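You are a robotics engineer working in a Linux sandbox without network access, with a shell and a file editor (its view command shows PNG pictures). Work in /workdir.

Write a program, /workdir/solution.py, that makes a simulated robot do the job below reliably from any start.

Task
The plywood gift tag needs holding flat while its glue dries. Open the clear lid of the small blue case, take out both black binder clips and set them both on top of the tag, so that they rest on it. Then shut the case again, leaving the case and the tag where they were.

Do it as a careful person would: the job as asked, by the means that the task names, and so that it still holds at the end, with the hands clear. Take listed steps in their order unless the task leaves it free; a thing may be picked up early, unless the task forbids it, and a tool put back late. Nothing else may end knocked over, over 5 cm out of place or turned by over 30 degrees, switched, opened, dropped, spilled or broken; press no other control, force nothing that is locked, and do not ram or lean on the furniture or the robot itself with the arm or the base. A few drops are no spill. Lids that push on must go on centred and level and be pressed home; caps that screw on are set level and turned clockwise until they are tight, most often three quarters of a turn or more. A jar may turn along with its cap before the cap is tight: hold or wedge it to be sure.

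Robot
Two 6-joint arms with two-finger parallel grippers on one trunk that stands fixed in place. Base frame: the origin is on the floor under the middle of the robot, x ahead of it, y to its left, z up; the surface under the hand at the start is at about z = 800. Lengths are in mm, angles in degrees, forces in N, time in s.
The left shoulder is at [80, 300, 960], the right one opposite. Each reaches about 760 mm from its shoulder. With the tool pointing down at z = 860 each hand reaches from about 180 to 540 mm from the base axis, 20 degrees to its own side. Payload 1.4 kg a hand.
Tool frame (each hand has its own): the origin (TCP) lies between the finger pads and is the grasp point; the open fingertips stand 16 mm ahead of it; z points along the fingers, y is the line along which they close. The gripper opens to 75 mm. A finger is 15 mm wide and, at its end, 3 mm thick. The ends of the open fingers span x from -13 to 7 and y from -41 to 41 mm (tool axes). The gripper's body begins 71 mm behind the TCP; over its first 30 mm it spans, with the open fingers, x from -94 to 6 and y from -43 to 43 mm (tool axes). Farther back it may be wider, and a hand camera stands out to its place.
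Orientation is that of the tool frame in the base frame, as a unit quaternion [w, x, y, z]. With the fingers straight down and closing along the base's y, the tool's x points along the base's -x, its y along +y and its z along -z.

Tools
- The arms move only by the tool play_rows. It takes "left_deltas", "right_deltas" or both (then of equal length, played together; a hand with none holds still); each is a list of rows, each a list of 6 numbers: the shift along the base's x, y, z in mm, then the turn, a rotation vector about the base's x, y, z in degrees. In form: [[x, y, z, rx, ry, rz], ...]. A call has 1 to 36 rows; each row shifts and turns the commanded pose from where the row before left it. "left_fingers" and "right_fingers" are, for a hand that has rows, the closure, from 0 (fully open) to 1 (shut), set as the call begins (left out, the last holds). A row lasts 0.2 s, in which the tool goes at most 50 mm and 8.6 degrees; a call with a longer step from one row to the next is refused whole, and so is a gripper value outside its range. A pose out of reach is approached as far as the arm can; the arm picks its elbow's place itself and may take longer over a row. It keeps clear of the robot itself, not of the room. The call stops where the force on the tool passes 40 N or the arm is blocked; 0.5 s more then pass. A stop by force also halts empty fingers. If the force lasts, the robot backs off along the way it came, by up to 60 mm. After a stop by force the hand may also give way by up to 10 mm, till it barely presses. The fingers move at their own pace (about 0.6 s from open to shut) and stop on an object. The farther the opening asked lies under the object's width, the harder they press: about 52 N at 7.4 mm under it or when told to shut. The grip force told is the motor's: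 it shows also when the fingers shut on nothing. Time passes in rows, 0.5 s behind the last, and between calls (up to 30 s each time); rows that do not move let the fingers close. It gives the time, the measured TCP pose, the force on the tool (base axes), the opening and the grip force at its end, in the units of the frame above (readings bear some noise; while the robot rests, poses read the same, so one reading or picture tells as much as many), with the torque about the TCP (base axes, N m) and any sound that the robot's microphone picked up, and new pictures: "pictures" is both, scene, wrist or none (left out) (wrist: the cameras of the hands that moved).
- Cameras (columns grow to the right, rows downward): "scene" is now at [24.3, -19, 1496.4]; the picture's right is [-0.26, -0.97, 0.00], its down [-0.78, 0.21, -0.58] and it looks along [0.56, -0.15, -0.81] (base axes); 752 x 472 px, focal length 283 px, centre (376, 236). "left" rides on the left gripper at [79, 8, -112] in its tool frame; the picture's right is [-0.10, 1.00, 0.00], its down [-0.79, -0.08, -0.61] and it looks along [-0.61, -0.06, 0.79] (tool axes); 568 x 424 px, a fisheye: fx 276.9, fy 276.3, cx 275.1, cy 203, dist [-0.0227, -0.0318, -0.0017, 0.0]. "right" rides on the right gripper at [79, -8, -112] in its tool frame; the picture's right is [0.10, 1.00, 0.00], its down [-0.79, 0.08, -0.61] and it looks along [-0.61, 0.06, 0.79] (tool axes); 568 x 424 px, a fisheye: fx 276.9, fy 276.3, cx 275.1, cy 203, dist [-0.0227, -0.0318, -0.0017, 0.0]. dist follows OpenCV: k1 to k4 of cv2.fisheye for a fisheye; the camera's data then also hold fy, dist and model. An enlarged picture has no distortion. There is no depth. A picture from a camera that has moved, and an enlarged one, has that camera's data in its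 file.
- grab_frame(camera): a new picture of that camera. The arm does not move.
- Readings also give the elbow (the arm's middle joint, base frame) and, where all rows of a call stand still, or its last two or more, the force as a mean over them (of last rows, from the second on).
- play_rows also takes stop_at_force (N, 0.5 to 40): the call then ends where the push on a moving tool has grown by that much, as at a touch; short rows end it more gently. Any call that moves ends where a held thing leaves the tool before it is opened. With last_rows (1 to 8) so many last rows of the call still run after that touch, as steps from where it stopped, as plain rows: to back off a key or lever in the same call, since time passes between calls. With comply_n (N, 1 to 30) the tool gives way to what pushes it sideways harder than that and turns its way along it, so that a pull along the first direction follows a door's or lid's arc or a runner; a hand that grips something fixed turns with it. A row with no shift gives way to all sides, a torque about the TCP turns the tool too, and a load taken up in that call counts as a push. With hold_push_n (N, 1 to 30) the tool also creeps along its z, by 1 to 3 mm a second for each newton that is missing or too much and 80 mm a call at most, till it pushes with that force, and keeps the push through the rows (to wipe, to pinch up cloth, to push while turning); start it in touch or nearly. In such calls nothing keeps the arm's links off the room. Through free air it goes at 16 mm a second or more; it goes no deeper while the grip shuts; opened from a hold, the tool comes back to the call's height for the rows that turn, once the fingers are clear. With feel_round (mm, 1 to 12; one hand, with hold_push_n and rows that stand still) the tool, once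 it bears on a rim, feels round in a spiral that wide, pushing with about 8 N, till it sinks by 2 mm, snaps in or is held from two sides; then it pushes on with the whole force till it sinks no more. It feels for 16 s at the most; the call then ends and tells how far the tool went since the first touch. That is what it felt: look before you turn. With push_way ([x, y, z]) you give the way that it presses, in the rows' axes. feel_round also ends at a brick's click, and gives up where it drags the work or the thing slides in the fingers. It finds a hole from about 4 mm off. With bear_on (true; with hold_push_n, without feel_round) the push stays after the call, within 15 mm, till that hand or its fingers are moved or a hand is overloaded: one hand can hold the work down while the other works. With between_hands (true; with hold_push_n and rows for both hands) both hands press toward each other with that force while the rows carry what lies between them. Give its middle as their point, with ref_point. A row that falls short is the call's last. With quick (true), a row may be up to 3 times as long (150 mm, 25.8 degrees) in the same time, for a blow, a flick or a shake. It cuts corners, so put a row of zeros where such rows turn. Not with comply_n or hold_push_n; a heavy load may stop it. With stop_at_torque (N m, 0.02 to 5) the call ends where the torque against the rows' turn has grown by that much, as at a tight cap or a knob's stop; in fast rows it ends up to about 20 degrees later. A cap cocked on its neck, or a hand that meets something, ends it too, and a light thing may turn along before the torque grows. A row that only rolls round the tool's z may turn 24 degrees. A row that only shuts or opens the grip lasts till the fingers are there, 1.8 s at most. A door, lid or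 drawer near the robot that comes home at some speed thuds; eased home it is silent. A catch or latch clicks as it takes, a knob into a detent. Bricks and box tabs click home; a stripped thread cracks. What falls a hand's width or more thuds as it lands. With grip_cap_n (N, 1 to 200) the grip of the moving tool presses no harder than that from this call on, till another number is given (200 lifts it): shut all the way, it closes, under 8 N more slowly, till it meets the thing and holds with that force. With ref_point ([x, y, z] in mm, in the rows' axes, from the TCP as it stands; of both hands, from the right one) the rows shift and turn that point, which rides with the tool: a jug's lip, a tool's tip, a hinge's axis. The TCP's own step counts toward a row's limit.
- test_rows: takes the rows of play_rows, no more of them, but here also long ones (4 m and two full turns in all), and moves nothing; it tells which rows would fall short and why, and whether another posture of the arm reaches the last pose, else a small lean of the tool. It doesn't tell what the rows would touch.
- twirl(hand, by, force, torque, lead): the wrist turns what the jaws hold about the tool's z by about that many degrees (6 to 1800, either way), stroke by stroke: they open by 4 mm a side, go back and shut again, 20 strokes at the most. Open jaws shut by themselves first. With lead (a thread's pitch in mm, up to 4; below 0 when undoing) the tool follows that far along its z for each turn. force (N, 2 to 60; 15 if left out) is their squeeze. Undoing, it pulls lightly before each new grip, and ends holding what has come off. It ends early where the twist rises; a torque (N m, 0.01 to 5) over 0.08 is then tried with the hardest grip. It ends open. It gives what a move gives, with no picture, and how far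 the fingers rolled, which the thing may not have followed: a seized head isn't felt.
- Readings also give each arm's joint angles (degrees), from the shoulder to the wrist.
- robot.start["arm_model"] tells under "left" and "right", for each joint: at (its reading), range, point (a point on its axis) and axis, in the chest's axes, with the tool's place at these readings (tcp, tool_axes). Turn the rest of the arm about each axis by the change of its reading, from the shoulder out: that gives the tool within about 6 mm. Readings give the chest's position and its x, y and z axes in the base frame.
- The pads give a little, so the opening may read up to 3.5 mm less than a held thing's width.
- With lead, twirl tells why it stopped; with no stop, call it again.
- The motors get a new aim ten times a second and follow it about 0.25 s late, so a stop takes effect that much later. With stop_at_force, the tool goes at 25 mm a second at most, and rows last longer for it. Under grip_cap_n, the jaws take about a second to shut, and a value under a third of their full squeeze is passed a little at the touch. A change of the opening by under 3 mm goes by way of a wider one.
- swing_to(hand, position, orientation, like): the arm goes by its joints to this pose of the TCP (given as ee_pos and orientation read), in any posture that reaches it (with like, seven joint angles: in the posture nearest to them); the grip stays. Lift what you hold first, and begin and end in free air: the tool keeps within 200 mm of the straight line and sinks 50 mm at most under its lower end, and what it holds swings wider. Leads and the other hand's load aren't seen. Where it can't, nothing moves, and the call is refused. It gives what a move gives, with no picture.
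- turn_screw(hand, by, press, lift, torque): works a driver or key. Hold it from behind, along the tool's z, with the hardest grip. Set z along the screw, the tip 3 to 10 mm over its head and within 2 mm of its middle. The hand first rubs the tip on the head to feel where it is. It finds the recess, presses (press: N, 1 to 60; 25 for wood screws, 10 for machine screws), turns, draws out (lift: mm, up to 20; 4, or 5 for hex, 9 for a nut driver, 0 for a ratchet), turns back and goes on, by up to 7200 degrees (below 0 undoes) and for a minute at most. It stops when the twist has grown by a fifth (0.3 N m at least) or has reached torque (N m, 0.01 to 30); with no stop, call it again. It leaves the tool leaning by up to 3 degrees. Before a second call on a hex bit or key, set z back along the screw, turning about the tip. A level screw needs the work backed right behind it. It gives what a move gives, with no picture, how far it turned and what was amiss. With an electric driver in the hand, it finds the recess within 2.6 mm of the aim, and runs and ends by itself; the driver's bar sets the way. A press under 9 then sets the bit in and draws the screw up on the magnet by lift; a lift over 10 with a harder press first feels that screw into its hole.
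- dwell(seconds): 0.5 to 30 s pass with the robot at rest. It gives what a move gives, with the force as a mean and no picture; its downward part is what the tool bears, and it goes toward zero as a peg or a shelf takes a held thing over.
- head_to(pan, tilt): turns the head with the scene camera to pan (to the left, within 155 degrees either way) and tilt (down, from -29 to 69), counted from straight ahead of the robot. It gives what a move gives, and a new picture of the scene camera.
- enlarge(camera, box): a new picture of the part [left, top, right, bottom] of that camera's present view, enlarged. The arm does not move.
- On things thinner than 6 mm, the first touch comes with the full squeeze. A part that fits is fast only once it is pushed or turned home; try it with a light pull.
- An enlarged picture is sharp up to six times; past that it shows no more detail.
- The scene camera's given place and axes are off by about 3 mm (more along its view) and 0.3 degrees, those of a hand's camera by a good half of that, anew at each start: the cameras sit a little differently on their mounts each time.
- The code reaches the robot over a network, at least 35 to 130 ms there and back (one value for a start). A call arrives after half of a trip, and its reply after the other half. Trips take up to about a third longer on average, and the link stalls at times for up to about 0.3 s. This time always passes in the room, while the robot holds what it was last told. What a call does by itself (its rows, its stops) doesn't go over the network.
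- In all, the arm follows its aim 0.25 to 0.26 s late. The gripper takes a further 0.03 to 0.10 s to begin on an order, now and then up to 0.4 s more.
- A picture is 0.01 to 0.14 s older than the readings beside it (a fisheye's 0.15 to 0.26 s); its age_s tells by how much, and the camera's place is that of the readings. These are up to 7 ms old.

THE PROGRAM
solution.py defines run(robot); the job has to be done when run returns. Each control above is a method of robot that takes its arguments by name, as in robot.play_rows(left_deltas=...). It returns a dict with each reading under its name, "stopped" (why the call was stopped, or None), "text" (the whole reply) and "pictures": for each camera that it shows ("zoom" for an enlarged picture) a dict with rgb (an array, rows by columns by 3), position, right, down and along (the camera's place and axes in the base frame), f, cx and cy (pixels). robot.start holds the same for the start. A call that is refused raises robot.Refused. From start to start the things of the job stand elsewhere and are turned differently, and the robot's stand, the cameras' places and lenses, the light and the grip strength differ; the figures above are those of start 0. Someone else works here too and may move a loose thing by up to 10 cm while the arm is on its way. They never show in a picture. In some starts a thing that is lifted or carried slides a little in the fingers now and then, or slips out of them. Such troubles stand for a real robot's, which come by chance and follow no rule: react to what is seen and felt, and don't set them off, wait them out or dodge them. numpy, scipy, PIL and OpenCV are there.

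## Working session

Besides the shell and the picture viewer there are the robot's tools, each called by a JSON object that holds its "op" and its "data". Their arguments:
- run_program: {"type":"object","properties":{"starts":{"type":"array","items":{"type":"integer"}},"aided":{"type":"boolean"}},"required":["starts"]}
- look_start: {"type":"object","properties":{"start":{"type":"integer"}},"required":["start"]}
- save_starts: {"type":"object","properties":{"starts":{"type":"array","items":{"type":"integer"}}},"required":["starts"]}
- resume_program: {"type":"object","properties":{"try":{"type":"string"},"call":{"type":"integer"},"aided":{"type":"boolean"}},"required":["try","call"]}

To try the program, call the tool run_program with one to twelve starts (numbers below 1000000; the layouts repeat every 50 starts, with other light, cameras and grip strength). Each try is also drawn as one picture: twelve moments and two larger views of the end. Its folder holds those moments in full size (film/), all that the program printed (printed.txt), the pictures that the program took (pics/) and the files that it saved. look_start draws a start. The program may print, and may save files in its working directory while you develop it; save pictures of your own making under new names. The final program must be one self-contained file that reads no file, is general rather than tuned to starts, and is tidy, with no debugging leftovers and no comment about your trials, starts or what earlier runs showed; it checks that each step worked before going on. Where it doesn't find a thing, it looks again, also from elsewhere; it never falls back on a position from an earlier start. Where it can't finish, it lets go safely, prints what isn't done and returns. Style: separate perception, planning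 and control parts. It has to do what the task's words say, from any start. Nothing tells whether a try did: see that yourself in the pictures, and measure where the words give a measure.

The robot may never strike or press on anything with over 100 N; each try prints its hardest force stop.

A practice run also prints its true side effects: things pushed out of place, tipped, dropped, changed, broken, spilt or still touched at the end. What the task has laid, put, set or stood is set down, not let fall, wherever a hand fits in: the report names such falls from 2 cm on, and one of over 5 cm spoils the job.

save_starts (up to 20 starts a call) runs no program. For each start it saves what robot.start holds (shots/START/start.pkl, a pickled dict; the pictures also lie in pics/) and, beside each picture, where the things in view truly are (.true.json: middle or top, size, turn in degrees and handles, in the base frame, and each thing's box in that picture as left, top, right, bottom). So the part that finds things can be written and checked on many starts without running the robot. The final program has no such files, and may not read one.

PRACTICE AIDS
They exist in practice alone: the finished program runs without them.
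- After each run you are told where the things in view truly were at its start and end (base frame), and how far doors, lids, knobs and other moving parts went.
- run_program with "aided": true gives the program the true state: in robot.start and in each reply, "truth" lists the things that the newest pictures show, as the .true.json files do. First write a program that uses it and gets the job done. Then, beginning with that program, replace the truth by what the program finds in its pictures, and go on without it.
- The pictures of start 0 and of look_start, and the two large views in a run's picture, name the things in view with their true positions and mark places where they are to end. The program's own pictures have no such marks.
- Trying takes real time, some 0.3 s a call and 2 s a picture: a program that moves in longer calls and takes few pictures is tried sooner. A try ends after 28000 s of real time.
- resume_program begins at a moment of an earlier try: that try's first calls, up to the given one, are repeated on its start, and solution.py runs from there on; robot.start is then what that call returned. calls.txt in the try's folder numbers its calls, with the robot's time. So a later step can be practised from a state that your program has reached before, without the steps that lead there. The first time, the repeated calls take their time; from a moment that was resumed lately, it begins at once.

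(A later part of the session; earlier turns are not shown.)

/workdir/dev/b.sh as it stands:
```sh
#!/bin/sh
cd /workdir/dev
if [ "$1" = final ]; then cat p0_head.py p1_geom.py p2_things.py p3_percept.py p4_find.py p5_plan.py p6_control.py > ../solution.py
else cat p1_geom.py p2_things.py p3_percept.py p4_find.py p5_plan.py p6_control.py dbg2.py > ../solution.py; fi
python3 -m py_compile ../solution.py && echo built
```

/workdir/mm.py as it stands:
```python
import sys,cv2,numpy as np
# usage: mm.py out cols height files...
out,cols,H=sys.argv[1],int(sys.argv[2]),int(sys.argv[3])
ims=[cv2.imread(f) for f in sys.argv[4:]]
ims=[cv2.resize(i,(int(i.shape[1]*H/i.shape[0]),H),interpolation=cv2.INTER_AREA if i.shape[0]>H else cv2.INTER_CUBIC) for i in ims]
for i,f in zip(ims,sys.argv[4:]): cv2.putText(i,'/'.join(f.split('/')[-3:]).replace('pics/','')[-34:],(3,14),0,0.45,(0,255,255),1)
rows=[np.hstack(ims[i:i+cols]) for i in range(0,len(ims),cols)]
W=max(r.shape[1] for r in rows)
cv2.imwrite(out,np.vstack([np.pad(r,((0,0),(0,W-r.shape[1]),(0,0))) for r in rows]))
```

```bash
cd /workdir/dev; sed -i 's/Pool(4)/Pool(2)/' t22.py; export OMP_NUM_THREADS=1 OPENBLAS_NUM_THREADS=1; time python3 t22.py | cut -c1-190; ./b.sh
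```

```text
 0 [435 100] [ 443 -176]   11 lid l60 l60 l20 l30 | r20/0 r3.0 y-78 s7.0 c9.0 | r25/0 r5.1 y-9 s8.4 c9.0 t2
 1 [535 100] [ 460 -156]  101 lid l60 l60 l40 l30 | l20/0 r3.0 y0 R[490 -40] | r20/0 r9.0 y11 s7.0 c9.0 | l25/0 r5.1 y-39 s8.4 c9.0 t5
 2 [535 150] [ 452 -107]  162 lid l60 l60 l40 l30 | l20/0 r3.0 y0 R[490   0] | r20/0 r9.0 y71 s7.0 c9.0 | l20/0 r7.2 y-78 s8.7 c9.0 t5
 3 [435 100] [479 -23] -120 lid l60 l60 l20 l30 | r20/0 r3.0 y39 s3.9 c2.0 | r25/0 r5.1 y29 s7.5 c9.0 t3
 4 [535 150] [ 531 -106]  -94 lid l60 l60 l40 l30 | l20/0 r3.0 y0 R[530   0] | r20/0 r9.0 y-4 s7.0 c9.0 | l20/0 r7.2 y0 R[530  40] | r25/0 r9.0 y-4 s6.5 c8.3 t10
 5 [535  50] [472 -72]   14 lid l60 l60 l45 l35 | l25/0 r2.1 y-76 s7.0 c9.0 | l25/0 r5.1 y-5 s6.9 c9.0 t2
 6 [535 100] [416 -90]  -48 lid l60 l60 l40 l30 | l20/0 r3.0 y-88 s4.3 c9.0 | l20/0 r7.2 y-88 s8.4 c8.9 t2
 7 [485  50] [ 511 -111]  143 lid l60 l60 l35 l30 | r20/0 r3.0 y53 s7.0 c9.0 | r25/0 r5.1 y12 s8.2 c9.0 t2
 8 [535 150] [485 -19]  -22 lid l60 l60 l40 l30 | l20/0 r3.0 y-62 s4.3 c9.0 | l20/0 r7.2 y-62 s8.4 c9.0 t2
 9 [485  50] [ 440 -151]  180 lid l60 l60 l35 l30 | r20/0 r3.0 y-80 s7.4 c9.0 | l25/0 r5.1 y-30 s9.0 c9.0 t2
10 [535  50] [ 582 -125] -125 lid l60 l60 l45 l35 | r25/0 r2.1 y-15 s6.0 c9.0 | l25/0 r5.1 y0 R[510 -60] | r20/0 r9.0 y14 s8.4 c8.6 t8
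11 [435 100] [ 444 -195]   46 lid l60 l60 l20 l30 | r20/0 r3.0 y-44 s7.0 c9.0 | r25/0 r5.1 y25 s8.4 c9.0 t2
12 [435 100] [ 354 -186]  -64 lid l60 l60 l20 l30 | r20/0 r3.0 y25 s7.0 c9.0 | r25/0 r5.1 y25 s6.5 c6.8 t2
13 [535 150] [504  -4] -174 lid l60 l60 l40 l30 | l20/0 r3.0 y-64 s6.0 c9.0 | l20/0 r7.2 y-34 s8.4 c8.6 t2
14 [535 100] [ 472 -119]  -22 lid l60 l60 l40 l30 | l20/0 r3.0 y0 R[510 -20] | r20/0 r9.0 y67 s7.0 c9.0 | l25/0 r5.1 y-91 s7.4 c9.0 t6
15 [485  50] [ 465 -182]  -45 lid l60 l60 l35 l30 | r20/0 r3.0 y44 s7.0 c9.0 | r25/0 r5.1 y-25 s6.9 c9.0 t2
16 [435 150] [ 413 -173] -176 lid l60 l60 l20 l30 | l20/0 r3.0 y0 R[430 -20] | r20/0 r9.0 y93 s7.0 c9.0 | l20/0 r7.2 y0 R[430   0] | r20/0 r9.0 y-76 s7.4 c7.4 t8
17 [485  50] [ 496 -114]  113 lid l60 l60 l35 l30 | r20/0 r3.0 y22 s7.0 c9.0 | l25/0 r5.1 y-27 s8.4 c9.0 t2
18 [535 100] [ 470 -125]  -54 lid l60 l60 l40 l30 | l20/0 r3.0 y0 R[510 -20] | r20/0 r9.0 y35 s7.0 c9.0 | l25/0 r5.1 y-4 s5.2 c6.3 t6
19 [535 100] [590 -53] -161 lid l60 l60 l40 l30 | l20/0 r3.0 y0 R[510 -20] | r30/0 r9.0 y49 s4.2 c9.0 | l20/0 r7.2 y0 R[510 -20] | r25/0 r9.0 y69 s6.7 c9.0 t15
20 [435 100] [364 -92]  102 lid l60 l60 l20 l30 | l20/0 r3.0 y12 s7.0 c9.0 | l20/0 r7.2 y-28 s8.2 c9.0 t2
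21 [535 100] [573 -59]  166 lid l60 l60 l40 l30 | l20/0 r3.0 y0 R[490 -20] | r30/0 r9.0 y66 s7.4 c9.0 | l20/0 r7.2 y0 R[490 -20] | r20/0 r9.0 y16 s9.0 c9.0 t15
22 [485 100] [523 -26]   47 lid l60 l60 l30 l30 | l20/0 r3.0 y0 R[420 -20] | l25/0 r9.0 y-32 s7.4 c2.9 | l20/0 r7.2 y-42 s6.5 c6.9 t7
23 [535  50] [ 547 -241] -178 lid l60 l60 l45 l35 | r25/0 r2.1 y-68 s6.0 c9.0 | l25/0 r5.1 y-20 R[510 -80] | r20/0 r9.0 y61 s8.7 c9.0 t8
24 [535  50] [ 482 -211]  -14 lid l60 l60 l45 l35 | r25/0 r2.1 y65 s7.4 c9.0 | l25/0 r5.1 y0 R[510 -60] | r20/0 r9.0 y-85 s7.1 c8.6 t6
25 [485 150] [361 -66] -105 lid l60 l60 l30 l30 | l20/0 r3.0 y-15 s7.0 c9.0 | l20/0 r7.2 y-15 s7.0 c8.2 t2
26 [485 150] [394 -70] -142 lid l60 l60 l30 l30 | l20/0 r3.0 y-52 s7.0 c9.0 | l20/0 r7.2 y-52 s6.5 c6.8 t2
27 [435 100] [367 -69] -147 lid l60 l60 l20 l30 | l20/0 r3.0 y-57 s7.0 c9.0 | l20/0 r7.2 y-7 s8.4 c9.0 t2
28 [485 100] [ 454 -189]  108 lid l60 l60 l30 l30 | l20/0 r3.0 y0 R[460 -60] | r20/0 r9.0 y17 s7.0 c9.0 | l20/0 r7.2 y0 R[460 -40] | r20/0 r9.0 y88 s6.9 c9.0 t9
29 [485 150] [ 392 -101]   49 lid l60 l60 l30 l30 | l20/0 r3.0 y-41 s7.0 c9.0 | l20/0 r7.2 y-41 s7.0 c8.2 t2
30 [535 150] [ 537 -167]    6 lid l60 l60 l40 l30 | l20/0 r3.0 y-20 R[530 -20] | r20/0 r9.0 y86 s7.4 c9.0 | l20/0 r7.2 y0 R[530   0] | r20/0 r9.0 y-64 s7.1 c8.6 t10
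31 [435 150] [376 -15] -133 lid l60 l60 l20 l30 | l20/0 r3.0 y-43 s7.0 c9.0 | l20/0 r7.2 y-43 s6.5 c6.8 t1
32 [485 100] [452 -32]   -8 lid l60 l60 l30 l30 | l15/0 r3.3 y-98 s7.0 c9.0 | l20/0 r7.2 y-28 s8.4 c9.0 t2
33 [485 100] [ 544 -174]    8 lid l60 l60 l30 l30 | l20/0 r3.0 y-20 R[520 -40] | r20/0 r9.0 y88 s7.4 c9.0 | l20/0 r7.2 y0 R[520 -20] | r20/0 r9.0 y-62 s7.1 c8.6 t10
34 [435 100] [490 -46]  -87 lid l60 l60 l20 l30 | r20/0 r3.0 y2 s7.0 c9.0 | l20/0 r7.2 y2 s6.5 c8.2 t2
built
real	1m27.807s
user	2m40.585s
sys	0m3.701s
```

{"op": "run_program", "data": {"starts": [1,3,7,12], "aided": true}}

```text
start 1: the program ran to its end; ended at 232 s after 103 calls; force stops 0; side effects: none; picture: runs/017_start1/film.png
truly, at the start (base frame, mm): clip case lid middle [534.0, 100.0, 831.0], turned to -0.0 degrees (shut 0.0, open 120.0); binder clip middle [535.0, 125.0, 811.0], turned -85.0 degrees; plywood gift tag middle [460.0, -156.0, 801.0], turned -79.0 degrees; binder clip middle [535.0, 75.0, 811.0], turned -85.0 degrees; clip case middle [535.0, 100.0, 815.0], turned -90.0 degrees; grey ink pad lid middle [679.0, -472.0, 820.0], turned 2.0 degrees; grey ink pad middle [679.0, -472.0, 814.0], turned 2.0 degrees; stamps drawer middle [598.0, 365.0, 618.0], slid to 0.0 (shut 0.0, open 340.0); embosser crank middle [757.0, 325.0, 870.0], turned to 0.0 degrees (shut 0.0, open 360.0); masking tape strip middle [792.0, -324.0, 813.0], turned -90.0 degrees; inks drawer middle [598.0, 365.0, 514.0], slid to 0.0 (shut 0.0, open 340.0); card panel middle [817.0, -216.0, 810.0], its own corners [[746.0, -163.0, 810.0], [748.0, -272.0, 810.0], [889.0, -269.0, 810.0], [887.0, -160.0, 810.0]], 100% lying open
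truly, at the end (base frame, mm): clip case lid middle [541.0, 100.0, 831.0], turned to -0.0 degrees (shut 0.0, open 120.0); binder clip middle [466.0, -144.0, 811.0], turned -119.0 degrees; plywood gift tag middle [460.0, -156.0, 801.0], turned -79.0 degrees; binder clip middle [468.0, -180.0, 811.0], turned -78.0 degrees; grey ink pad lid middle [679.0, -472.0, 820.0], turned 2.0 degrees; clip case middle [542.0, 100.0, 815.0], turned -90.0 degrees; grey ink pad middle [679.0, -472.0, 814.0], turned 2.0 degrees; stamps drawer middle [598.0, 365.0, 618.0], slid to 0.0 (shut 0.0, open 340.0); embosser crank middle [757.0, 325.0, 870.0], turned to 0.0 degrees (shut 0.0, open 360.0); masking tape strip middle [792.0, -324.0, 813.0], turned -90.0 degrees
truly, parts that move: clip case lid turns from 0 (shut) to 120 (open) degrees: -0 at the start, -0 to 100.7 on the way, -0 at the end; stamps drawer slides from 0 (shut) to 340 (open) mm: 0 at the start, 0 to 0 on the way, 0 at the end; embosser crank turns from 0 (shut) to 360 (open) degrees: 0 at the start, 0 to 0 on the way, 0 at the end; inks drawer slides from 0 (shut) to 340 (open) mm: 0 at the start, 0 to 0 on the way, 0 at the end; embossing folder leaf turns from 0 (shut) to 112 (open) degrees: -0 at the start, -0 to -0 on the way, -0 at the end; embosser platform slides from 0 (shut) to 252 (open) mm: 0 at the start, 0 to 0 on the way, 0 at the end
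Done: both clips rest on the tag and the case is shut.

start 3: the program ran to its end; ended at 173 s after 85 calls; force stops 0; side effects: none; picture: runs/017_start3/film.png
truly, at the start (base frame, mm): clip case lid middle [434.0, 100.0, 831.0], turned to -0.0 degrees (shut 0.0, open 120.0); binder clip middle [435.0, 125.0, 811.0], turned -85.0 degrees; plywood gift tag middle [479.0, -23.0, 801.0], turned 60.0 degrees; binder clip middle [435.0, 75.0, 811.0], turned -85.0 degrees; clip case middle [435.0, 100.0, 815.0], turned -90.0 degrees; grey ink pad lid middle [579.0, -472.0, 820.0], turned 2.0 degrees; grey ink pad middle [579.0, -472.0, 814.0], turned 2.0 degrees; embosser crank middle [657.0, 325.0, 870.0], turned to 0.0 degrees (shut 0.0, open 360.0); stamps drawer middle [498.0, 365.0, 618.0], slid to 0.0 (shut 0.0, open 340.0); masking tape strip middle [692.0, -324.0, 813.0], turned -90.0 degrees; card panel middle [717.0, -216.0, 810.0], its own corners [[646.0, -163.0, 810.0], [648.0, -272.0, 810.0], [789.0, -269.0, 810.0], [787.0, -160.0, 810.0]], 100% lying open; scrap paper sheet middle [748.0, -238.0, 809.0], its own corners [[639.0, -156.0, 809.0], [640.0, -321.0, 809.0], [857.0, -320.0, 809.0], [856.0, -154.0, 809.0]], 100% lying open; stamping press middle [748.0, -240.0, 812.0], turned -90.0 degrees; background stamp middle [720.0, -463.0, 817.0], turned -89.0 degrees; glass craft mat middle [758.0, -294.0, 802.0], turned -90.0 degrees; stamping press lid middle [749.0, -446.0, 812.0], turned to 181.0 degrees (shut 0.0, open 181.0)
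truly, at the end (base frame, mm): clip case lid middle [497.0, 99.0, 878.0], turned to 100.9 degrees (shut 0.0, open 120.0); binder clip middle [474.0, -39.0, 811.0], turned -81.0 degrees; plywood gift tag middle [479.0, -23.0, 801.0], turned 60.0 degrees; binder clip middle [490.0, 5.0, 811.0], turned -3.0 degrees; clip case middle [441.0, 99.0, 815.0], turned -90.0 degrees; grey ink pad lid middle [579.0, -472.0, 820.0], turned 2.0 degrees; grey ink pad middle [579.0, -472.0, 814.0], turned 2.0 degrees; lilac ink pad middle [709.0, -54.0, 814.0], turned -105.0 degrees; card panel middle [717.0, -216.0, 810.0], its own corners [[646.0, -163.0, 810.0], [648.0, -272.0, 810.0], [789.0, -269.0, 810.0], [787.0, -160.0, 810.0]], 100% lying open; masking tape strip middle [692.0, -324.0, 813.0], turned -90.0 degrees; stamping press middle [748.0, -240.0, 812.0], turned -90.0 degrees; scrap paper sheet middle [748.0, -238.0, 809.0], its own corners [[639.0, -156.0, 809.0], [640.0, -321.0, 809.0], [857.0, -320.0, 809.0], [856.0, -154.0, 809.0]], 100% lying open; background stamp middle [720.0, -463.0, 817.0], turned -89.0 degrees; lilac ink pad lid middle [828.0, -45.0, 811.0], turned -91.0 degrees; glass craft mat middle [758.0, -294.0, 802.0], turned -90.0 degrees; stamping press lid middle [749.0, -446.0, 812.0], turned to 181.0 degrees (shut 0.0, open 181.0)
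truly, parts that move: clip case lid turns from 0 (shut) to 120 (open) degrees: -0 at the start, -0 to 100.9 on the way, 100.9 at the end; embosser crank turns from 0 (shut) to 360 (open) degrees: 0 at the start, 0 to 0 on the way, 0 at the end; stamps drawer slides from 0 (shut) to 340 (open) mm: 0 at the start, 0 to 0 on the way, 0 at the end; stamping press lid turns from 0 (shut) to 181 (open) degrees: 181 at the start, 181 to 181 on the way, 181 at the end; inks drawer slides from 0 (shut) to 340 (open) mm: 0 at the start, 0 to 0 on the way, 0 at the end; embossing folder leaf turns from 0 (shut) to 112 (open) degrees: -0 at the start, -0 to -0 on the way, -0 at the end; embosser platform slides from 0 (shut) to 252 (open) mm: 0 at the start, 0 to 0 on the way, 0 at the end
Looking again, as the left hand met something on its way down
Looking again, as the left hand finds no way to [360. 380. 900.]
Looking again, as the left hand finds no way to [360. 380. 900.]
Looking again, as the left hand finds no way to [360. 380. 900.]
Looking again, as the left hand finds no way to [360. 380. 900.]
Looking again, as the left hand finds no way to [360. 380. 900.]
Looking again, as the left hand finds no way to [360. 380. 900.]
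Looking again, as the left hand finds no way to [360. 380. 900.]
Looking again, as the left hand finds no way to [360. 380. 900.]
Looking again, as the left hand finds no way to [360. 380. 900.]
Not done, as the left hand finds no way to [360. 380. 900.]. Last seen: 1 of the two clips not on the tag, the case open.

start 7: the program ran to its end; ended at 234 s after 107 calls; force stops 0; side effects: none; picture: runs/017_start7/film.png
truly, at the start (base frame, mm): clip case lid middle [484.0, 50.0, 831.0], turned to -0.0 degrees (shut 0.0, open 120.0); binder clip middle [485.0, 75.0, 811.0], turned -85.0 degrees; plywood gift tag middle [511.0, -111.0, 801.0], turned -37.0 degrees; binder clip middle [485.0, 25.0, 811.0], turned -85.0 degrees; clip case middle [485.0, 50.0, 815.0], turned -90.0 degrees; stamps drawer middle [548.0, 315.0, 618.0], slid to 0.0 (shut 0.0, open 340.0); embosser crank middle [707.0, 275.0, 870.0], turned to 0.0 degrees (shut 0.0, open 360.0); grey ink pad lid middle [629.0, -522.0, 820.0], turned 2.0 degrees; grey ink pad middle [629.0, -522.0, 814.0], turned 2.0 degrees; masking tape strip middle [742.0, -374.0, 813.0], turned -90.0 degrees; card panel middle [767.0, -266.0, 810.0], its own corners [[696.0, -213.0, 810.0], [698.0, -322.0, 810.0], [839.0, -319.0, 810.0], [837.0, -210.0, 810.0]], 100% lying open; inks drawer middle [548.0, 315.0, 514.0], slid to 0.0 (shut 0.0, open 340.0); stamping press middle [798.0, -290.0, 812.0], turned -90.0 degrees; scrap paper sheet middle [798.0, -288.0, 809.0], its own corners [[689.0, -206.0, 809.0], [690.0, -371.0, 809.0], [907.0, -370.0, 809.0], [906.0, -204.0, 809.0]], 100% lying open; lilac ink pad middle [759.0, -104.0, 814.0], turned -105.0 degrees; glass craft mat middle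 [808.0, -344.0, 802.0], turned -90.0 degrees
truly, at the end (base frame, mm): clip case lid middle [487.0, 53.0, 831.0], turned to -0.0 degrees (shut 0.0, open 120.0); binder clip middle [539.0, -117.0, 810.0], turned -39.0 degrees; plywood gift tag middle [510.0, -110.0, 801.0], turned -37.0 degrees; binder clip middle [503.0, -93.0, 811.0], turned -38.0 degrees; grey ink pad lid middle [629.0, -522.0, 820.0], turned 2.0 degrees; grey ink pad middle [629.0, -522.0, 814.0], turned 2.0 degrees; stamps drawer middle [548.0, 315.0, 618.0], slid to 0.0 (shut 0.0, open 340.0); clip case middle [489.0, 53.0, 815.0], turned -90.0 degrees; embosser crank middle [707.0, 275.0, 870.0], turned to 0.0 degrees (shut 0.0, open 360.0); masking tape strip middle [742.0, -374.0, 813.0], turned -90.0 degrees; card panel middle [767.0, -266.0, 810.0], its own corners [[696.0, -213.0, 810.0], [698.0, -322.0, 810.0], [839.0, -319.0, 810.0], [837.0, -210.0, 810.0]], 100% lying open; inks drawer middle [548.0, 315.0, 514.0], slid to 0.0 (shut 0.0, open 340.0); background stamp middle [770.0, -513.0, 817.0], turned -89.0 degrees
truly, parts that move: clip case lid turns from 0 (shut) to 120 (open) degrees: -0 at the start, -0 to 103.2 on the way, -0 at the end; stamps drawer slides from 0 (shut) to 340 (open) mm: 0 at the start, 0 to 0 on the way, 0 at the end; embosser crank turns from 0 (shut) to 360 (open) degrees: 0 at the start, 0 to 0 on the way, 0 at the end; inks drawer slides from 0 (shut) to 340 (open) mm: 0 at the start, 0 to 0 on the way, 0 at the end; embossing folder leaf turns from 0 (shut) to 112 (open) degrees: -0 at the start, -0 to -0 on the way, -0 at the end; embosser platform slides from 0 (shut) to 252 (open) mm: 0 at the start, 0 to 0 on the way, 0 at the end
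Done: both clips rest on the tag and the case is shut.

start 12: the program ran to its end; ended at 110 s after 62 calls; force stops 0; side effects: none; picture: runs/017_start12/film.png
truly, at the start (base frame, mm): clip case lid middle [434.0, 100.0, 831.0], turned to -0.0 degrees (shut 0.0, open 120.0); binder clip middle [435.0, 125.0, 811.0], turned -85.0 degrees; plywood gift tag middle [354.0, -186.0, 801.0], turned 116.0 degrees; binder clip middle [435.0, 75.0, 811.0], turned -85.0 degrees; clip case middle [435.0, 100.0, 815.0], turned -90.0 degrees; grey ink pad lid middle [579.0, -472.0, 820.0], turned 2.0 degrees; grey ink pad middle [579.0, -472.0, 814.0], turned 2.0 degrees; embosser crank middle [657.0, 325.0, 870.0], turned to 0.0 degrees (shut 0.0, open 360.0); stamps drawer middle [498.0, 365.0, 618.0], slid to 0.0 (shut 0.0, open 340.0); masking tape strip middle [692.0, -324.0, 813.0], turned -90.0 degrees; card panel middle [717.0, -216.0, 810.0], its own corners [[646.0, -163.0, 810.0], [648.0, -272.0, 810.0], [789.0, -269.0, 810.0], [787.0, -160.0, 810.0]], 100% lying open; scrap paper sheet middle [748.0, -238.0, 809.0], its own corners [[639.0, -156.0, 809.0], [640.0, -321.0, 809.0], [857.0, -320.0, 809.0], [856.0, -154.0, 809.0]], 100% lying open; stamping press middle [748.0, -240.0, 812.0], turned -90.0 degrees; background stamp middle [720.0, -463.0, 817.0], turned -89.0 degrees; glass craft mat middle [758.0, -294.0, 802.0], turned -90.0 degrees; stamping press lid middle [749.0, -446.0, 812.0], turned to 181.0 degrees (shut 0.0, open 181.0)
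truly, at the end (base frame, mm): clip case lid middle [499.0, 98.0, 878.0], turned to 101.0 degrees (shut 0.0, open 120.0); binder clip middle [442.0, 124.0, 811.0], turned -85.0 degrees; plywood gift tag middle [354.0, -186.0, 801.0], turned 116.0 degrees; binder clip middle [366.0, -202.0, 811.0], turned -64.0 degrees; grey ink pad lid middle [579.0, -472.0, 820.0], turned 2.0 degrees; grey ink pad middle [579.0, -472.0, 814.0], turned 2.0 degrees; embosser crank middle [657.0, 325.0, 870.0], turned to 0.0 degrees (shut 0.0, open 360.0); clip case middle [443.0, 99.0, 815.0], turned -90.0 degrees; stamps drawer middle [498.0, 365.0, 618.0], slid to 0.0 (shut 0.0, open 340.0); masking tape strip middle [692.0, -324.0, 813.0], turned -90.0 degrees; background stamp middle [720.0, -463.0, 817.0], turned -89.0 degrees; card panel middle [717.0, -216.0, 810.0], its own corners [[646.0, -163.0, 810.0], [648.0, -272.0, 810.0], [789.0, -269.0, 810.0], [787.0, -160.0, 810.0]], 100% lying open; stamping press lid middle [749.0, -446.0, 812.0], turned to 181.0 degrees (shut 0.0, open 181.0); foam pad middle [749.0, -455.0, 807.0], its own corners [[636.0, -377.0, 807.0], [644.0, -543.0, 806.0], [862.0, -532.0, 807.0], [854.0, -367.0, 807.0]], 100% lying open; inks drawer middle [498.0, 365.0, 514.0], slid to 0.0 (shut 0.0, open 340.0); glass craft mat middle [758.0, -294.0, 802.0], turned -90.0 degrees
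truly, parts that move: clip case lid turns from 0 (shut) to 120 (open) degrees: -0 at the start, -0 to 101 on the way, 101 at the end; embosser crank turns from 0 (shut) to 360 (open) degrees: 0 at the start, 0 to 0 on the way, 0 at the end; stamps drawer slides from 0 (shut) to 340 (open) mm: 0 at the start, 0 to 0 on the way, 0 at the end; stamping press lid turns from 0 (shut) to 181 (open) degrees: 181 at the start, 181 to 181 on the way, 181 at the end; inks drawer slides from 0 (shut) to 340 (open) mm: 0 at the start, 0 to 0 on the way, 0 at the end; embossing folder leaf turns from 0 (shut) to 112 (open) degrees: -0 at the start, -0 to -0 on the way, -0 at the end; embosser platform slides from 0 (shut) to 252 (open) mm: 0 at the start, 0 to 0 on the way, 0 at the end
Looking again, as the right hand finds no way to [415. 119. 864.]
Looking again, as the right hand finds no way to [415. 119. 864.]
Looking again, as the right hand finds no way to [415. 119. 864.]
Looking again, as the right hand finds no way to [415. 119. 864.]
Looking again, as the right hand finds no way to [415. 119. 864.]
Looking again, as the right hand finds no way to [415. 119. 864.]
Looking again, as the right hand finds no way to [415. 119. 864.]
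Looking again, as the right hand finds no way to [415. 119. 864.]
Looking again, as the right hand finds no way to [415. 119. 864.]
Looking again, as the right hand finds no way to [415. 119. 864.]
Not done, as the right hand finds no way to [415. 119. 864.]. Last seen: 1 of the two clips not on the tag, the case open.
```

```bash
cd /workdir; python3 dev/sm.py 017 | cut -c1-900; grep -v "find_clips\|fit_tag" runs/017_start1/say.txt | sed -n 9,22p | cut -c1-190
```

```text
017_start1 l60:0>105 [L20/0 r2.9 y0 relay] [R20/0 r56.2 y11 s7.0] [L30/0 r3.8 y-28 s8.2] l45:0>72 l30:0>0 <#103 t232 Done: both clips rest on the tag and the case is shut.>
    min: loc 66.00 case 0.63 clip 0.40 tag 0.81 | scene tag 0.63 clip2 0.60 clip3max 0.30 | settle max 1.4
017_start12 l60:0>105 [R20/0 r3.0 y26 s7.0] [R25/0 r5.5 y26 s6.5] <#42 t83 Looking again, as the right hand finds no way to [415. 119. 864.]> [R25/0 r5.7 y26 s6.5] <#44 t83 Looking again, as the right hand finds no way to [415. 119. 864.]> [R25/0 r5.3 y26 s6.5] <#46 t83 Looking again, as the right hand finds no way to [415. 119. 864.]> [R25/0 r5.6 y26 s6.5] <#48 t83 Looking again, as the right hand finds no way to [415. 119. 864.]> [R25/0 r5.2 y26 s6.5] <#50 t83 Looking again, as the right hand finds no way to [415. 119. 864.]> [R25/0 r5.8 y26 s6.5] <#52 t83 Looking again, as the right hand finds no way to [415. 119. 864.]> [R25/0 r5.3 y26 s6.5] <#54 t83 Looking again, as the right hand finds no way to [415. 119. 864.]> [R25/0 r5.6 y26 s6.5] <#56 t83 Looking again, as the right hand finds no way to [415. 119. 864.]> [R25/0 r5.4 y26 s6.5] <#58 t83 Looking again, as the right hand finds no
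    min: loc 143.00 case 0.66 clip 0.51 tag 0.89 | scene tag 0.72 clip2 0.65 clip3max 0.27 | settle max 1.3
017_start3 l60:0>105 [L20/0 r3.0 y0 relay] [R25/0 r36.7 y89 s4.2] [L20/0 r7.2 y9 s6.7] <#72 t151 Looking again, as the left hand met something on its way down> <#73 STOP stopped in row 2 (left hand): the force on the tool changed by as much as was asked; the commanded po> <#75 t156 Looking again, as the left hand finds no way to [360. 380. 900.]> <#76 t157 Looking again, as the left hand finds no way to [360. 380. 900.]> <#77 t159 Looking again, as the left hand finds no way to [360. 380. 900.]> <#78 t161 Looking again, as the left hand finds no way to [360. 380. 900.]> <#79 t162 Looking again, as the left hand finds no way to [360. 380. 900.]> <#80 t164 Looking again, as the left hand finds no way to [360. 380. 900.]> <#81 t166 Looking again, as the left hand finds no way to [360. 380. 900.]> <#82 t168 Looking again, as the left hand finds no way to [360. 380. 900.]> <#83 t169 Looking a
    min: loc 136.00 case 0.63 clip 0.54 tag 0.83 | scene tag 0.75 clip2 0.59 clip3max 0.43 | settle max 1.5
017_start7 l60:0>105 [R20/0 r3.1 y53 s7.0] [R25/0 r6.2 y43 s4.9] [R20/0 r7.3 y53 s6.5] l35:0>72 l30:0>0 <#104 heard: thud> <#107 t234 Done: both clips rest on the tag and the case is shut.>
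    min: loc 113.00 case 0.64 clip 0.39 tag 0.71 | scene tag 0.65 clip2 0.71 clip3max 0.28 | settle max 2.2
#12 t6 stroke ('left', 60) 0 -> 105 
   #13 t16 follow left 24 to [ 463.2  104.5  883.9 -179.8] miss [ 2.3 -0.8  1.5] rot [-0.1 -0.2  0.1] F [-3.9  2.5  0. ] w 47.9
     locate n=216 shift [-0.4  0.9 -2. ] [0.6 0.2 0. ]
     hand fit case [533.2 104.8 800.    0.2] -> [533.4 104.3 800.    0. ] 0.63
   #15 t22 follow left 21 to [457.5 104.3 863.8  90. ] miss [ 0.4 -0.3  0.6] rot [ 0.1 -0.3  0.1] F [0.5 0.8 0.2] w 47.9
     locate n=150 shift [ 1.3  0.8 -0.2] [ 0.1 -0.1 -0. ]
   #17 t24 follow left 8 to [485.5 104.3 847.8  90. ] miss [ 1.5 -1.5  0.1] rot [-0.1 -0.3  0.1] F [-3.2  2.6  2.8] w 47.9
   #18 t26 settled miss [-0.5 -0.2  0.2]
   #20 t36 follow left 44 to [598.2 104.3 937.1  90. ] miss [ 0.1  1.1 -1.2] rot [ 0.2  0.1 -0.1] F [-4.8  2.2 -0.2] w 47.9
   #22 t39 follow left 6 to [598.2 103.2 970.3  90.1] miss [-0.4 -0.4  4. ] rot [-0.2 -0.5 -0. ] F [-0.6 -0.5 -2.3] w 47.9
   #23 t46 follow left 31 to [ 360.  380.  900. -180.] miss [-0.2  0.6 -1. ] rot [ 0.   0.1 -0.1] F [3.4 0.8 0.8] w 47.9
#24 t46 examine 0.7s case [539.1 104.6 800.   -0.1] lid 103.0 tag [ 458.3 -152.2  800.   101.6] clips ['[541.3  79.3 802.    4.9]', '[540.5 129.3 802.    5.6]']
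#25 t46 plan 3.5s Grip(hand='left', pitch=20, heading=0, sag=0.0) room 2.9 to [500. -40. 800.   0.] slack -83.0 bare 210
   #26 t57 follow left 27 to [ 518.4   77.4  863.6 -175.1] miss [-2.4  1.5 -0.9] rot [0.2 0.4 0. ] F [-2.8  2.8 -0.6] w 40.9
```

```bash
cd /workdir; grep -v "find_clips\|fit_tag" runs/017_start3/say.txt | grep -A22 "^#6[0-9] .*examine" | cut -c1-230 | head -28; grep -v "find_clips\|fit_tag" runs/017_start7/say.txt | grep  "examine\|plan\|sag\|hand fit" | cut -c1-190; python3 mm.py m.png 2 480 runs/017_start3/film/$(ls runs/017_start3/film | sed -n 10p) runs/017_start3/pics/$(ls runs/017_start3/pics | grep left.png | tail -1); ls runs/017_start3/film
```

```text
#61 t128 examine 1.0s case [437.4  98.8 800.   -0.4] lid 102.8 tag [ 475.   -24.   800.  -120.2] clips ['[485.7   5.6 803.   87.1]', '[438.7 123.8 802.    5.1]']
#62 t128 plan 0.4s Grip(hand='left', pitch=20, heading=0, sag=0.0) room 7.2 to [471.3 -39.2 803.    9.8] slack 6.7 bare 184
   #63 t135 follow left 22 to [ 415.8  121.7  863.6 -174.9] miss [1.2 0.2 3.2] rot [-0.1 -0.3  0.1] F [ 4.2 -1.9  0.3] w 41.1
     locate n=214 shift [-1.4  0.9  2.3] [0.2 0.5 0.1]
     hand fit clip [438.7 123.8 802.    5.1] -> [440.2 123.  802.    4. ] 0.54
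   #65 t138 follow left 10 to [ 417.3  121.4  821.6 -176. ] miss [ 0.  -0.4 -0.1] rot [ 0.1 -0.3 -0.3] F [-0.8 -0.2  2.1] w 41.1
   #65 t138 settled miss [ 0.  -0.4 -0.1]
   #66 t141 hold 30.9
   #67 t143 follow left 8 to [ 417.3  121.4  864.6 -176. ] miss [1.3 0.3 1.4] rot [-0.  -0.4  0.2] F [-0.4  0.3 -2.5] w 30.9
   #67 t143 hold 30.9
     sag 1.5 score 0.57 0.1s
   #69 t149 follow left 25 to [ 448.7  -43.1  848.1 -170.2] miss [-0.6 -0.1 -1.4] rot [ 0.1  0.2 -0. ] F [ 0.7 -1.9  0.3] w 30.9
   #69 t149 hold 30.9
     sag 1.7 score 0.56 0.1s
     locate n=213 shift [-0.6 -1.7 -3.6] [-0.1 -0.4 -0.2]
     hand fit tag [ 475.   -24.   800.  -120.2] -> [ 474.5  -24.3  800.  -120.6] 0.83
   #72 t151 follow left 5 to [ 448.1  -43.3  829.3 -170.6] miss [-2.8  1.7 -8.5] rot [ 0.6  0.9 -0.3] F [ 1.6 -2.2  0.5] w 30.9
#72 t151 PRINT Looking again, as the left hand met something on its way down
#72 t151 WITHDRAW
  #73 STOP stopped in row 2 (left hand): the force on the tool changed by as much as was asked; the commanded pose now lies on the row's line, as far along as the tool got
   #75 t156 follow left 6 to [ 450.8  -44.4  864.5 -169.9] miss [ 1.6 -2.3  9.4] rot [-0.6 -0.9 -0. ] F [ 1.1 -2.1 -1.5] w 41.1
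#75 t156 PRINT Looking again, as the left hand finds no way to [360. 380. 900.]
#75 t156 WITHDRAW
#12 t6 examine 1.4s case [486.3  52.1 800.   -0. ] lid 0.0 tag [ 511.6 -109.1  800.   143. ] clips ['[487.8  26.8 802.    3.7]', '[487.8  76.9 802.    4. ]']
     hand fit case [486.3  52.1 800.   -0. ] -> [488.1  52.1 800.   -0. ] 0.64
#24 t48 examine 1.3s case [489.7  52.  800.   -0.2] lid 105.5 tag [ 511.5 -109.1  800.   143. ] clips ['[491.1  26.7 802.    4.1]', '[491.   76.7 802.    5.1]']
#25 t48 plan 0.3s Grip(hand='right', pitch=20, heading=0, sag=0.0) room 3.1 to [498.4 -91.7 803.   53. ] slack 7.0 bare 203
     hand fit clip [491.1  26.7 802.    4.1] -> [491.8  27.4 802.    7.3] 0.52
     sag 0.5 score 0.44 0.1s
     sag 0.0 score 0.44 0.1s
     hand fit tag [ 511.5 -109.1  800.   143. ] -> [ 511.5 -109.6  800.   143.2] 0.89
#44 t87 examine 1.4s case [489.7  52.  800.   -0.2] lid 105.5 tag [ 511.5 -109.1  800.   143.2] clips ['[503.4 -90.2 803.   52.1]', '[491.1  77.  802.    5.2]']
#45 t87 plan 1.5s Grip(hand='right', pitch=25, heading=0, sag=0.0) room 6.2 to [ 537.3 -124.7  803.    43.2] slack 4.9 bare 178
     hand fit clip [491.1  77.  802.    5.2] -> [492.2  76.  802.    4.2] 0.39
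     sag 0.0 score 0.44 0.1s
     sag 0.0 score 0.40 0.1s
     hand fit tag [ 511.5 -109.1  800.   143.2] -> [ 512.  -109.4  800.   142.6] 0.71
#62 t130 examine 1.4s case [489.7  52.4 800.   -0.2] lid 105.5 tag [ 511.5 -108.9  800.   143.3] clips ['[503.4 -90.2 803.   52.2]', '[ 536.  -131.1  803.    43.6]']
#63 t130 plan 0.2s Grip(hand='right', pitch=20, heading=0, sag=0.0) room 7.3 to [ 537.9 -121.1  803.    53.3] slack 6.5 bare 170
     hand fit clip [ 536.  -131.1  803.    43.6] -> [ 536.3 -132.3  803.    42.7] 0.72
     sag 0.0 score 0.51 0.1s
     sag 0.0 score 0.53 0.1s
     hand fit tag [ 511.5 -108.9  800.   143.3] -> [ 511.1 -108.   800.   142.6] 0.73
#83 t166 examine 1.4s case [489.7  52.3 800.   -0.2] lid 105.2 tag [ 511.  -107.8  800.   143. ] clips ['[503.2 -89.7 803.   52.4]', '[ 539.  -113.7  803.    52.2]']
     hand fit case [489.7  52.3 800.   -0.2] -> [489.9  52.5 800.   -0.1] 0.65
#95 t198 examine 1.1s case [489.7  52.4 800.   -0.2] lid 72.0 tag [ 511.  -107.8  800.   143. ] clips ['[503.3 -89.7 803.   51.9]', '[ 539.1 -113.7  803.    52. ]']
     hand fit case [489.7  52.4 800.   -0.2] -> [488.7  52.7 800.    0.1] 0.65
#107 t234 examine 1.2s case [490.2  54.8 800.    0.2] lid 0.0 tag [ 511.  -107.8  800.   143. ] clips ['[503.2 -89.6 803.   52.2]', '[ 539.1 -113.7  803.    52.1]']
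00_0s.png
01_12s.png
02_24s.png
03_46s.png
04_65s.png
05_76s.png
06_90s.png
07_106s.png
08_119s.png
09_143s.png
10_161s.png
11_173s.png
```

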